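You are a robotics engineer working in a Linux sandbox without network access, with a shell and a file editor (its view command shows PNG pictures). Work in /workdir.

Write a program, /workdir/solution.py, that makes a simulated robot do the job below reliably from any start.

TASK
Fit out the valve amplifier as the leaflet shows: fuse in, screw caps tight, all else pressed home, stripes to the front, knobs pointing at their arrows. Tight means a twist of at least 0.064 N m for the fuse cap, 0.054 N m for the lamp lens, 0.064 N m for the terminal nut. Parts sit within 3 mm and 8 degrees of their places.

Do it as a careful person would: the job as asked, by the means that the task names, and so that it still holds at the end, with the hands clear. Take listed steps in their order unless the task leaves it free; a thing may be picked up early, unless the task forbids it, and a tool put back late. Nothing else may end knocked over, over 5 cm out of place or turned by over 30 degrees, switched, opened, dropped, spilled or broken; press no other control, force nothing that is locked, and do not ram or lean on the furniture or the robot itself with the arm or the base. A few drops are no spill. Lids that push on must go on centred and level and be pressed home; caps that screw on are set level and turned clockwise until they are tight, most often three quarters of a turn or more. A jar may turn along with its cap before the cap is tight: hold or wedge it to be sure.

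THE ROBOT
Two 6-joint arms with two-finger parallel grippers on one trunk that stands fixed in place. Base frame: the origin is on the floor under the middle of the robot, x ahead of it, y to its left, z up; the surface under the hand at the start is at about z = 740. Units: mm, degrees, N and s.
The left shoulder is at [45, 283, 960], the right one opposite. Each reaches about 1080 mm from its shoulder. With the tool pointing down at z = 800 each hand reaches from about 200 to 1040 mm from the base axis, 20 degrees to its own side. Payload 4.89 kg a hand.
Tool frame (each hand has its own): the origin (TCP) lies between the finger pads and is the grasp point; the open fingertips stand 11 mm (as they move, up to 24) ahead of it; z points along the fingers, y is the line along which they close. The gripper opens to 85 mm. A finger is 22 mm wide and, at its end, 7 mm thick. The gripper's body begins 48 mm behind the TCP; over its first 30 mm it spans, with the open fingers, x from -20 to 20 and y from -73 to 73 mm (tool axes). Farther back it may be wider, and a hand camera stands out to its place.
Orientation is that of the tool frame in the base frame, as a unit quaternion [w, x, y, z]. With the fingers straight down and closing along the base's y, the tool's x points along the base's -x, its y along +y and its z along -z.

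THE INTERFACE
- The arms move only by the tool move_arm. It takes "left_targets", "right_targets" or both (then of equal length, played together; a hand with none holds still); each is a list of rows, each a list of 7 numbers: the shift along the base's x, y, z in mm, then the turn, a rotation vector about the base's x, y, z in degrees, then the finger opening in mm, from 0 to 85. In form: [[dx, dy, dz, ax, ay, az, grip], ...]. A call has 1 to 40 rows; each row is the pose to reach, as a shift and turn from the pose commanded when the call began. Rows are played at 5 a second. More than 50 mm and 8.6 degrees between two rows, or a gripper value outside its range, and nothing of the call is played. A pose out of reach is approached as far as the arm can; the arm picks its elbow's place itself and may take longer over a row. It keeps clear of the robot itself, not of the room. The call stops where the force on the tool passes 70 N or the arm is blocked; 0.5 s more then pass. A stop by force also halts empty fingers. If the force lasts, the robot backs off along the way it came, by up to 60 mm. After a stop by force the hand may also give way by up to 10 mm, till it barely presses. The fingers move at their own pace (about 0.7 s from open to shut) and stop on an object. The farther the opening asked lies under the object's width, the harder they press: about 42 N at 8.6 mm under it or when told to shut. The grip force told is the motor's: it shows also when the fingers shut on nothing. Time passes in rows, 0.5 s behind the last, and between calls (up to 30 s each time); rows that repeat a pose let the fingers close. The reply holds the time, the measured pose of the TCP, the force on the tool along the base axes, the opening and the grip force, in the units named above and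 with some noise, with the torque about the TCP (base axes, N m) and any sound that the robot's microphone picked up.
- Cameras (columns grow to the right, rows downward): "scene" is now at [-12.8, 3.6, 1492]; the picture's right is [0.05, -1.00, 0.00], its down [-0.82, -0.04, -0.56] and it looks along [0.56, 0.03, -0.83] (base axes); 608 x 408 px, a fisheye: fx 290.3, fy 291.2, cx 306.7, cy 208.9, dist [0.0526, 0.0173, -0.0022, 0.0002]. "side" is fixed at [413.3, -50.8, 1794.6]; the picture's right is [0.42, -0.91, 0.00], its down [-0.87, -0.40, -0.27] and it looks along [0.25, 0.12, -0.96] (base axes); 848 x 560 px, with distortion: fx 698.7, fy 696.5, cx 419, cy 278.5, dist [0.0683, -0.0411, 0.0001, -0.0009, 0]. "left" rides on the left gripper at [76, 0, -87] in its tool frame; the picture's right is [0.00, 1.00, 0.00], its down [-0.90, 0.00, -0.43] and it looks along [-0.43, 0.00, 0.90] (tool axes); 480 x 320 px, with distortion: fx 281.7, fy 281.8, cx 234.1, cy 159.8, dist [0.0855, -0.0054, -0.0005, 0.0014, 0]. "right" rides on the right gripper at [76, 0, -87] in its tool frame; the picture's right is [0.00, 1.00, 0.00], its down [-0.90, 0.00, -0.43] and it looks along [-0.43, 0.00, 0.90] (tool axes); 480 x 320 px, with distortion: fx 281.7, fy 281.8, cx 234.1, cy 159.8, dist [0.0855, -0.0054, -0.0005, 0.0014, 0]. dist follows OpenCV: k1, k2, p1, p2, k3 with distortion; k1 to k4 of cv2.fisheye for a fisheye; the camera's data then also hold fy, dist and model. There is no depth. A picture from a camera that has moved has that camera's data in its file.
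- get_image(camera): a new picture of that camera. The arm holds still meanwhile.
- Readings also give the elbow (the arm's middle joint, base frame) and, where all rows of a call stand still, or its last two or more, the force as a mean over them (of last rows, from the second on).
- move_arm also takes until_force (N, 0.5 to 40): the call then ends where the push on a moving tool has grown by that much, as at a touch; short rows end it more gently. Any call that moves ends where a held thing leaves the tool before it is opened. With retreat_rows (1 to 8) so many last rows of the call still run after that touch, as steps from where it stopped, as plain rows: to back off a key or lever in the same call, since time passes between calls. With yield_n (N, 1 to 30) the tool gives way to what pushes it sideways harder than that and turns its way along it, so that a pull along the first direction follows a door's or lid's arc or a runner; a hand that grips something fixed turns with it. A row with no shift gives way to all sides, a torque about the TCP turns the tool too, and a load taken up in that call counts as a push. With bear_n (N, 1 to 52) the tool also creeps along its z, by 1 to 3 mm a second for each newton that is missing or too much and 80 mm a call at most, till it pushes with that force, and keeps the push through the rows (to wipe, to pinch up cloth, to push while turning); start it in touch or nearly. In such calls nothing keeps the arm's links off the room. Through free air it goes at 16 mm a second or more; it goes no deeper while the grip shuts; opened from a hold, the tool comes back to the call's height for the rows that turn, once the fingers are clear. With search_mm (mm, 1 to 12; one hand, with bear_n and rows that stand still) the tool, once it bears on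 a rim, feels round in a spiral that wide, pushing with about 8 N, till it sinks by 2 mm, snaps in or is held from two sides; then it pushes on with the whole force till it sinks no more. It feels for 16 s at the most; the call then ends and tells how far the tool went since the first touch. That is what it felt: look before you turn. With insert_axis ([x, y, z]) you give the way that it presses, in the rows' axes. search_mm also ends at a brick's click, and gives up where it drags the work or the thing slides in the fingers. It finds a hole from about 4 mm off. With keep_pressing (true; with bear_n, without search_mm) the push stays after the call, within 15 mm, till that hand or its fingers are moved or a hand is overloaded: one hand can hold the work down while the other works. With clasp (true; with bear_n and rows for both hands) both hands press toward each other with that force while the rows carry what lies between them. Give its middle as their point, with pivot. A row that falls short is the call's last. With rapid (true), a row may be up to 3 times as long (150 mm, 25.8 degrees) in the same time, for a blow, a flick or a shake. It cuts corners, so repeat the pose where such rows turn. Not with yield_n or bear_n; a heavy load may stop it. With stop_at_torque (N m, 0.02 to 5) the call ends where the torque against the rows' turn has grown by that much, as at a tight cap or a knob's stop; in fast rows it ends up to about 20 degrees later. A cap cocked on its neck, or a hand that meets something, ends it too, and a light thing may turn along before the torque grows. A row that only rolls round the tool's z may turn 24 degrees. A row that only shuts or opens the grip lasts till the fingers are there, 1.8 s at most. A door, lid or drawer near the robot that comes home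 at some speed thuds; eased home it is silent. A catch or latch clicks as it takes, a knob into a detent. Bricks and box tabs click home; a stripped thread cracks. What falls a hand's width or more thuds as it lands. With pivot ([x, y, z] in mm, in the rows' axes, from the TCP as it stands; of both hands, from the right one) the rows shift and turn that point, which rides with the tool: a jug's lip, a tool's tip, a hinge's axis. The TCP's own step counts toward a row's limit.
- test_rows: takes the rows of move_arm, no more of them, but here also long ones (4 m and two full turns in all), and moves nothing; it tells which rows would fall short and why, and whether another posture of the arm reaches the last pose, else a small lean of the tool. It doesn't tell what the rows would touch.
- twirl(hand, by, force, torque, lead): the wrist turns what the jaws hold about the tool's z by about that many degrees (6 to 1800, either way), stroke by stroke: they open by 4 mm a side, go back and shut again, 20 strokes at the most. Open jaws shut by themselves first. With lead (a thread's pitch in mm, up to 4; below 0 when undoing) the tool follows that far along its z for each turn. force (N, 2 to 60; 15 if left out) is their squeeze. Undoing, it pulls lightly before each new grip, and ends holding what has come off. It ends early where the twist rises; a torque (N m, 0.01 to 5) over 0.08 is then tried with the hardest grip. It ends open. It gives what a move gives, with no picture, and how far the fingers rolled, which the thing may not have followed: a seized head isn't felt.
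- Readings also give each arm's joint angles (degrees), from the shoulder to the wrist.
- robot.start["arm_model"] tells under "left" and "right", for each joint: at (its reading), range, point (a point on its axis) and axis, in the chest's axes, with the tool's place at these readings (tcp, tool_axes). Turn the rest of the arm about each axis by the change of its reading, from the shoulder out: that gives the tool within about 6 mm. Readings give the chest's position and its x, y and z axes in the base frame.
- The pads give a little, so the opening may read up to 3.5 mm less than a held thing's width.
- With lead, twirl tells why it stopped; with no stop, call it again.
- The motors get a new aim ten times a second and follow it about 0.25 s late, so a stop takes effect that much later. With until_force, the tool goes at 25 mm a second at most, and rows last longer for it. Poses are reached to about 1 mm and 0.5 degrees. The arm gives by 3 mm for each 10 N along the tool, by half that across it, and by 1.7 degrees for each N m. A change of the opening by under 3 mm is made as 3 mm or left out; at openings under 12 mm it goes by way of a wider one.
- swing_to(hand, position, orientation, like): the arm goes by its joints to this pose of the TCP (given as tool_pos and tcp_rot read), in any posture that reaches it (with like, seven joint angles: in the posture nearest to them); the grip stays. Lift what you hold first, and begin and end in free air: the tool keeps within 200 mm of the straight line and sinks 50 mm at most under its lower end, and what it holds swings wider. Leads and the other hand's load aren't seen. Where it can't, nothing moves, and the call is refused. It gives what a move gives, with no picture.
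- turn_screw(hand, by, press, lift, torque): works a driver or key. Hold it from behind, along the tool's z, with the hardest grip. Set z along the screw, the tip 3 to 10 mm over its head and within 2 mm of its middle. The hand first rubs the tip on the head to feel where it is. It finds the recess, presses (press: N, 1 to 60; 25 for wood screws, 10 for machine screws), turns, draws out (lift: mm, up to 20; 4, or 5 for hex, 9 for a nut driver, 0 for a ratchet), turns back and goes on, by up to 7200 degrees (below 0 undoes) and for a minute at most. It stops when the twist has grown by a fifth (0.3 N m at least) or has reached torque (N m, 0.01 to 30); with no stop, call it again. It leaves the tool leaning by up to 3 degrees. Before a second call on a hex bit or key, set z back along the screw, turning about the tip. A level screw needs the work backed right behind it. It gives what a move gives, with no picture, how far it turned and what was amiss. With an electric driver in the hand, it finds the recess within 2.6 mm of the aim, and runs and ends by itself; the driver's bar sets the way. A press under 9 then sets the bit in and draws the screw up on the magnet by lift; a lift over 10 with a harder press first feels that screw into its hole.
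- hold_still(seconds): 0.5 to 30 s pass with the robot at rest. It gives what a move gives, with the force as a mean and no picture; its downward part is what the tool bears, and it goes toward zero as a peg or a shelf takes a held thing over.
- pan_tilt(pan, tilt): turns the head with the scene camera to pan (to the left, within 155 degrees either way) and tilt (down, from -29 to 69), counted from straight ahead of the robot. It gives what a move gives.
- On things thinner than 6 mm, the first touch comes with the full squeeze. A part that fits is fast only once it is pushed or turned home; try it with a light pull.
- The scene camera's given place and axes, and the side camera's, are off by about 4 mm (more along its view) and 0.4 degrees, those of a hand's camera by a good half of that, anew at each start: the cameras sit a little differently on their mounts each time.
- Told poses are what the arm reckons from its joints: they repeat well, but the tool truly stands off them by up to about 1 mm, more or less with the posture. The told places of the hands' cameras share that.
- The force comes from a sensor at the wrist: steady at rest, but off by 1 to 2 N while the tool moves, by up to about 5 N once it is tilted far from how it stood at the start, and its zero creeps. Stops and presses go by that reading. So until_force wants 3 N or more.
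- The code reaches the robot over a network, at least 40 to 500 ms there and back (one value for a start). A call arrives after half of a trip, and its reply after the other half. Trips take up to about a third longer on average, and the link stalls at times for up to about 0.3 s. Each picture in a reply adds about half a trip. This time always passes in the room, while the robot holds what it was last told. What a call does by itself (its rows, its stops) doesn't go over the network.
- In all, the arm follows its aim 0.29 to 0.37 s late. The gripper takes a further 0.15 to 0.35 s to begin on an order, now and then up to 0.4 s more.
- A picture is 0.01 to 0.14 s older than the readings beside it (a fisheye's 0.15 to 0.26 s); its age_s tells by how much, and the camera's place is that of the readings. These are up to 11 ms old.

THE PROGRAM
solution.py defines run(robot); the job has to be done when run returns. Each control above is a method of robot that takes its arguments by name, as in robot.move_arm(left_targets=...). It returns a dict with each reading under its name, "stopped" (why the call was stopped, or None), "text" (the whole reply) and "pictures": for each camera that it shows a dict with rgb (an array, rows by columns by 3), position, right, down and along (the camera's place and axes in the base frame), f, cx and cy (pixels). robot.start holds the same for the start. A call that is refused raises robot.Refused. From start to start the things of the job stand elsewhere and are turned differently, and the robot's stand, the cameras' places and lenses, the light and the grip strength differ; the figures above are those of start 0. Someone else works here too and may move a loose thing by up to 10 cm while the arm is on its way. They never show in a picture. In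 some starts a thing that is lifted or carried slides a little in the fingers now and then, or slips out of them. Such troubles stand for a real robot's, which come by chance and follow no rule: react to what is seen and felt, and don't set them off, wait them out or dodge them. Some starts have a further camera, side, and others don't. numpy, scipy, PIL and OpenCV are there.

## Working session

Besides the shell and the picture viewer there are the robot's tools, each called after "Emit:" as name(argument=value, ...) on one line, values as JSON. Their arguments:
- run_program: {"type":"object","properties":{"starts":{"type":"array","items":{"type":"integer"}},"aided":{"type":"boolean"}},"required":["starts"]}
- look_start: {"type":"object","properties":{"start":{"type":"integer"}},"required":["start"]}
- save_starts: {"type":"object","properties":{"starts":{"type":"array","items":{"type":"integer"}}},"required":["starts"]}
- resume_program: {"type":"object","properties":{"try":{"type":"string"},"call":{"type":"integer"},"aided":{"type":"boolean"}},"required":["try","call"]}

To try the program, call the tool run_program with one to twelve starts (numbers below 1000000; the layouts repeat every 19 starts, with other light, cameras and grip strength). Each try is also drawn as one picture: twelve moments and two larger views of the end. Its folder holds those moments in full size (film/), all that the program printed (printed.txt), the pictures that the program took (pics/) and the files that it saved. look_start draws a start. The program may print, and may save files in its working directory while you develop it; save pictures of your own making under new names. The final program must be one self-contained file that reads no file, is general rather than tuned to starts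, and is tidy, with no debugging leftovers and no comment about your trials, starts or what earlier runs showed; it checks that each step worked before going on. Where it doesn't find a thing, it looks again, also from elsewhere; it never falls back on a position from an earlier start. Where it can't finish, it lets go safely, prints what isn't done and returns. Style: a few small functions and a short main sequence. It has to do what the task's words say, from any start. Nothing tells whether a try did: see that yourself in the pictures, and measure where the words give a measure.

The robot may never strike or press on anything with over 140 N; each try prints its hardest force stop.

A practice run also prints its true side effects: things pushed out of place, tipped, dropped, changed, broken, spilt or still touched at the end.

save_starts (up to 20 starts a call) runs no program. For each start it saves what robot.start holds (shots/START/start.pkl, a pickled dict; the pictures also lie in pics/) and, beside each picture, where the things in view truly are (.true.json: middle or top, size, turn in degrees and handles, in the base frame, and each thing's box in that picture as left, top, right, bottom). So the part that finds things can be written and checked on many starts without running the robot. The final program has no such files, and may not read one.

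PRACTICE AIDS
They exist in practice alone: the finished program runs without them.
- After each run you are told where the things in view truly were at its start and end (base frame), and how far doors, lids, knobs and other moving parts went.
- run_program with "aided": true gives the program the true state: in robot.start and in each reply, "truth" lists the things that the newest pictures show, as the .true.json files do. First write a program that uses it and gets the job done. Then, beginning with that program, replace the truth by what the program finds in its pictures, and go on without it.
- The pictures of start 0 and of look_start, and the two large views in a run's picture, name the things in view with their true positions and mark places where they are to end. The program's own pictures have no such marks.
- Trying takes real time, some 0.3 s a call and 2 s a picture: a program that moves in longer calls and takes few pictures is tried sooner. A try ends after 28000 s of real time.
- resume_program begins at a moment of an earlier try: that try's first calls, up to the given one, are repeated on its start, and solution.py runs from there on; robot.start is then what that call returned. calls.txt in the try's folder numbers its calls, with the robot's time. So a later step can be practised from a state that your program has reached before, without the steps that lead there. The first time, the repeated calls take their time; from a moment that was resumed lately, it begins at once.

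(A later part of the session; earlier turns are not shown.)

View /workdir/pics/a.png

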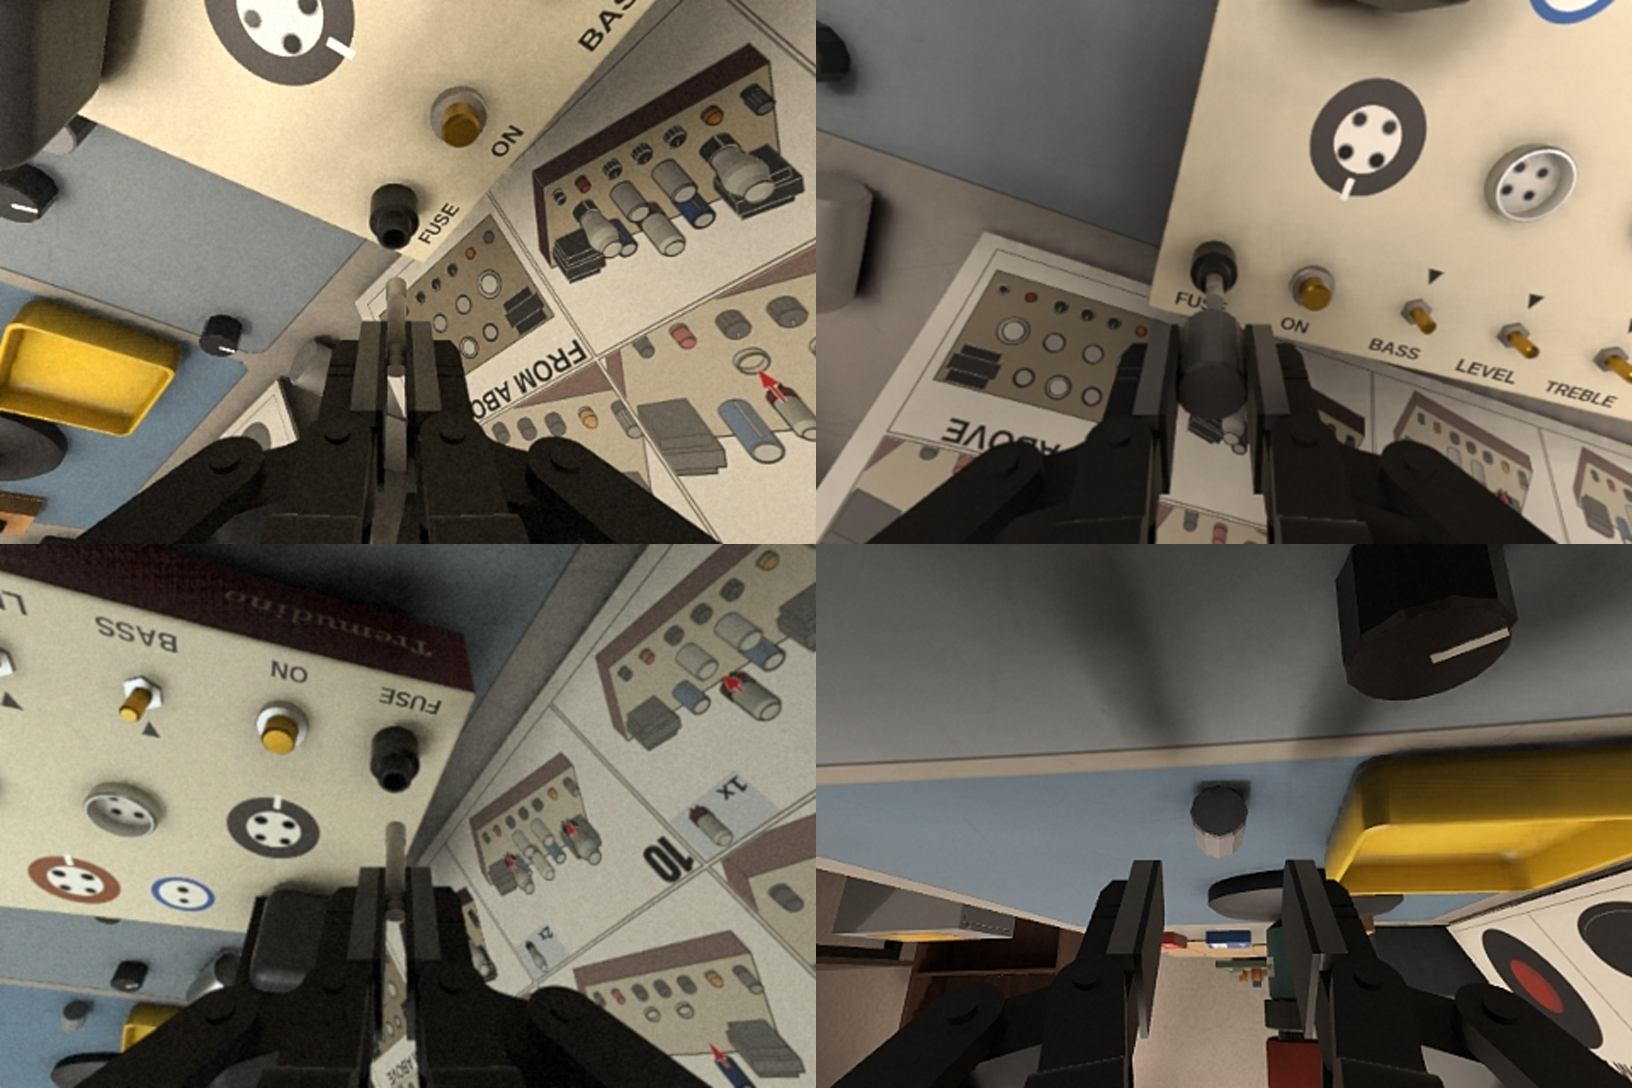

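```bash
cd /workdir; python - <<'EOF'
import cv2,numpy as np
L=[(253,'213_right'),(252,'876_right'),(252,'893_right'),(252,'896_right'),(252,'901_right'),(252,'964_right')]
ims=[]
for s,p in L:
    i=cv2.resize(cv2.imread(f'runs/048_start{s}/pics/{p}.png'),None,fx=1.3,fy=1.3,interpolation=cv2.INTER_CUBIC); cv2.putText(i,f'{s} {p}',(5,22),0,.7,(0,255,255),2); ims.append(i)
cv2.imwrite('pics/a.png',np.vstack([np.hstack(ims[:3]),np.hstack(ims[3:])]))
EOF
cmp solution.py runs/048_start244/solution.py && cmp solution.py dev/final_v3.py && echo "solution.py is the tested file"; grep -n "#" solution.py | grep -v "# -----" | cut -c1-170
```

```text
solution.py is the tested file
497:STROKE = 90     # how far the hand turns at a time when it screws something on
530:        self.tried = np.zeros((0, 5))       # the stances with which it has reached for parts, and their twins
672:    profile: list       # (radius, height) from below
673:    tint: tuple         # logarithms of red over green and of blue over green; None for glass
674:    holds: tuple        # heights at which the fingertips may take it, best first
675:    pins: float = 0     # how far its pins stand out below
676:    mark: tuple = ()    # the ends of its stripe or pointer, as (radius, height)
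677:    period: float = 0   # the turn after which it fits its seat again; 0 if any turn will do
678:    lead: float = 0     # the pitch of its thread
679:    flats: float = 0    # the angle between its flats, if it has any
716:    at: tuple           # of the part's bottom, when it is home
717:    entry: float        # how far above home it first meets the seat
718:    slack: float        # how near to home it comes under a light push once it has entered
719:    turns: float = 0    # of its thread
758:    keyed: bool = False     # whether its turn about its own axis is known
759:    seated: bool = False    # whether it has been put in its seat, and only awaits the check
760:    score: float = 0.0      # how well it stood out in the survey
761:    quality: float = 0.0    # how well its outline showed when it was last fitted
933:        self.loose = []         # the parts that wait
934:        self.fitted = []        # the seats that are done
936:        self.misses = 0         # how many surveys running have not found everything
938:        self.doubts = []        # sightings that did not bear a closer look
1118:                    part.place = part.flipped()     # it cannot stand on its pins
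1170:        shares = {0.5: 0.4, 0.62: 0.6, 0.38: 1.4, 0.75: 1.6, 0.25: 4, 0.85: 8, 0.15: 8}     # of its length, and their costs
1300:PLAIN = 0.3     # the contrast from which a stripe or pointer counts as seen
1380:# Tries at getting a part in: a shift ahead and aside, a turn, and how to feel about there, if at all.
1629:        part.place = part.flipped()     # it has failed twice, so it may be standing on its head
```

View /workdir/pics/a.png

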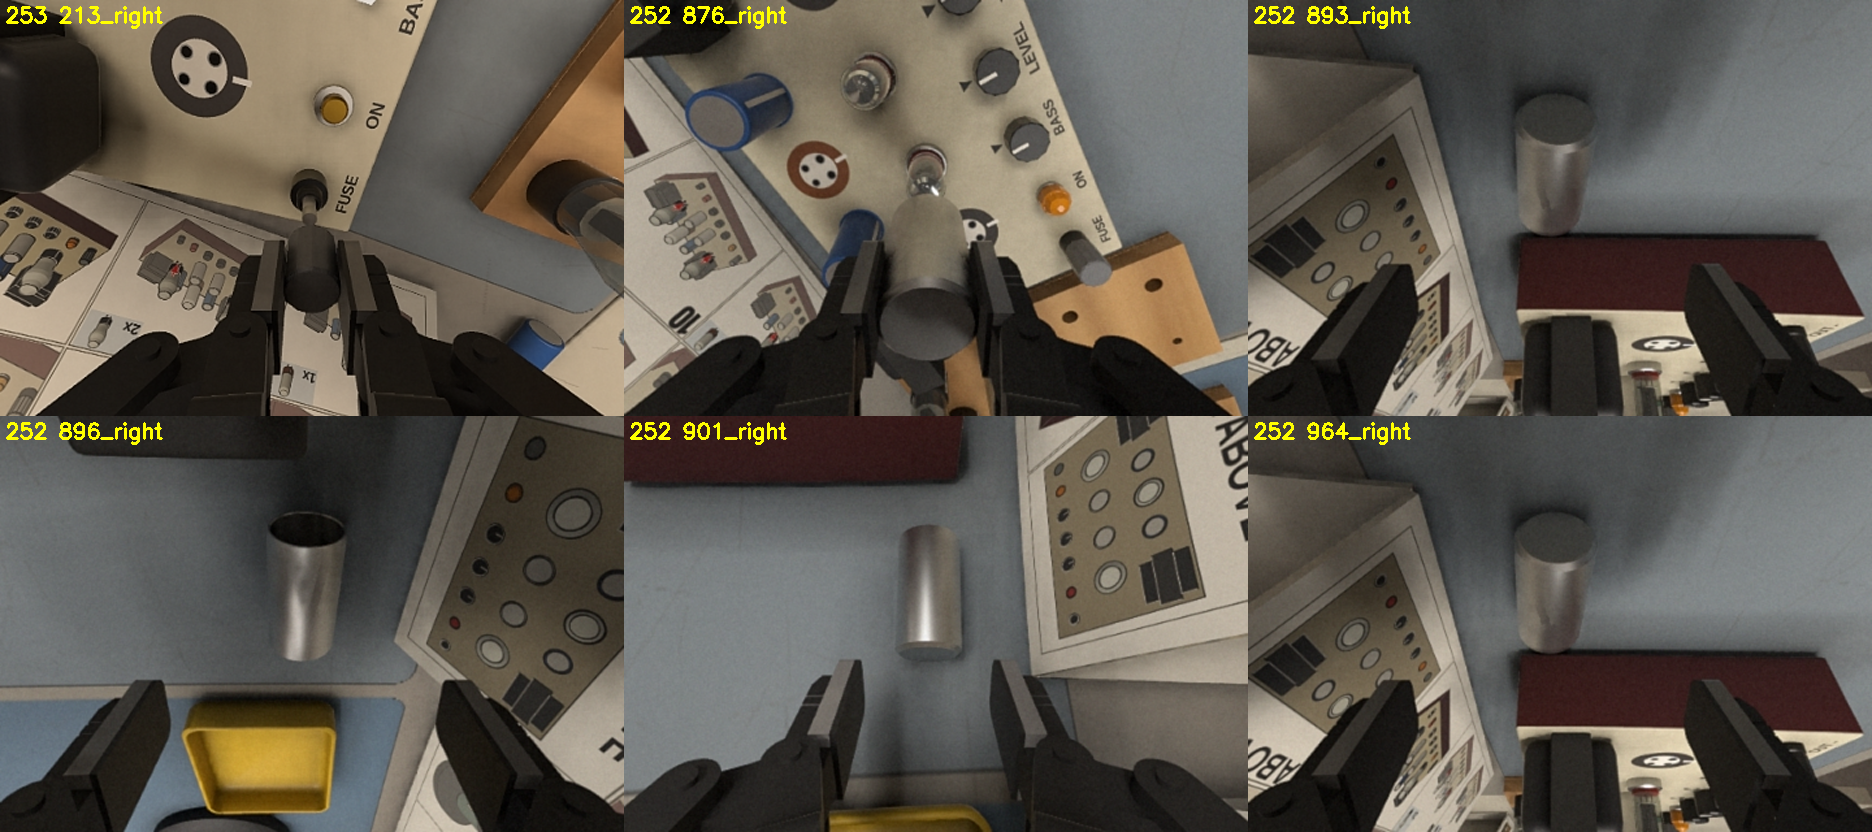

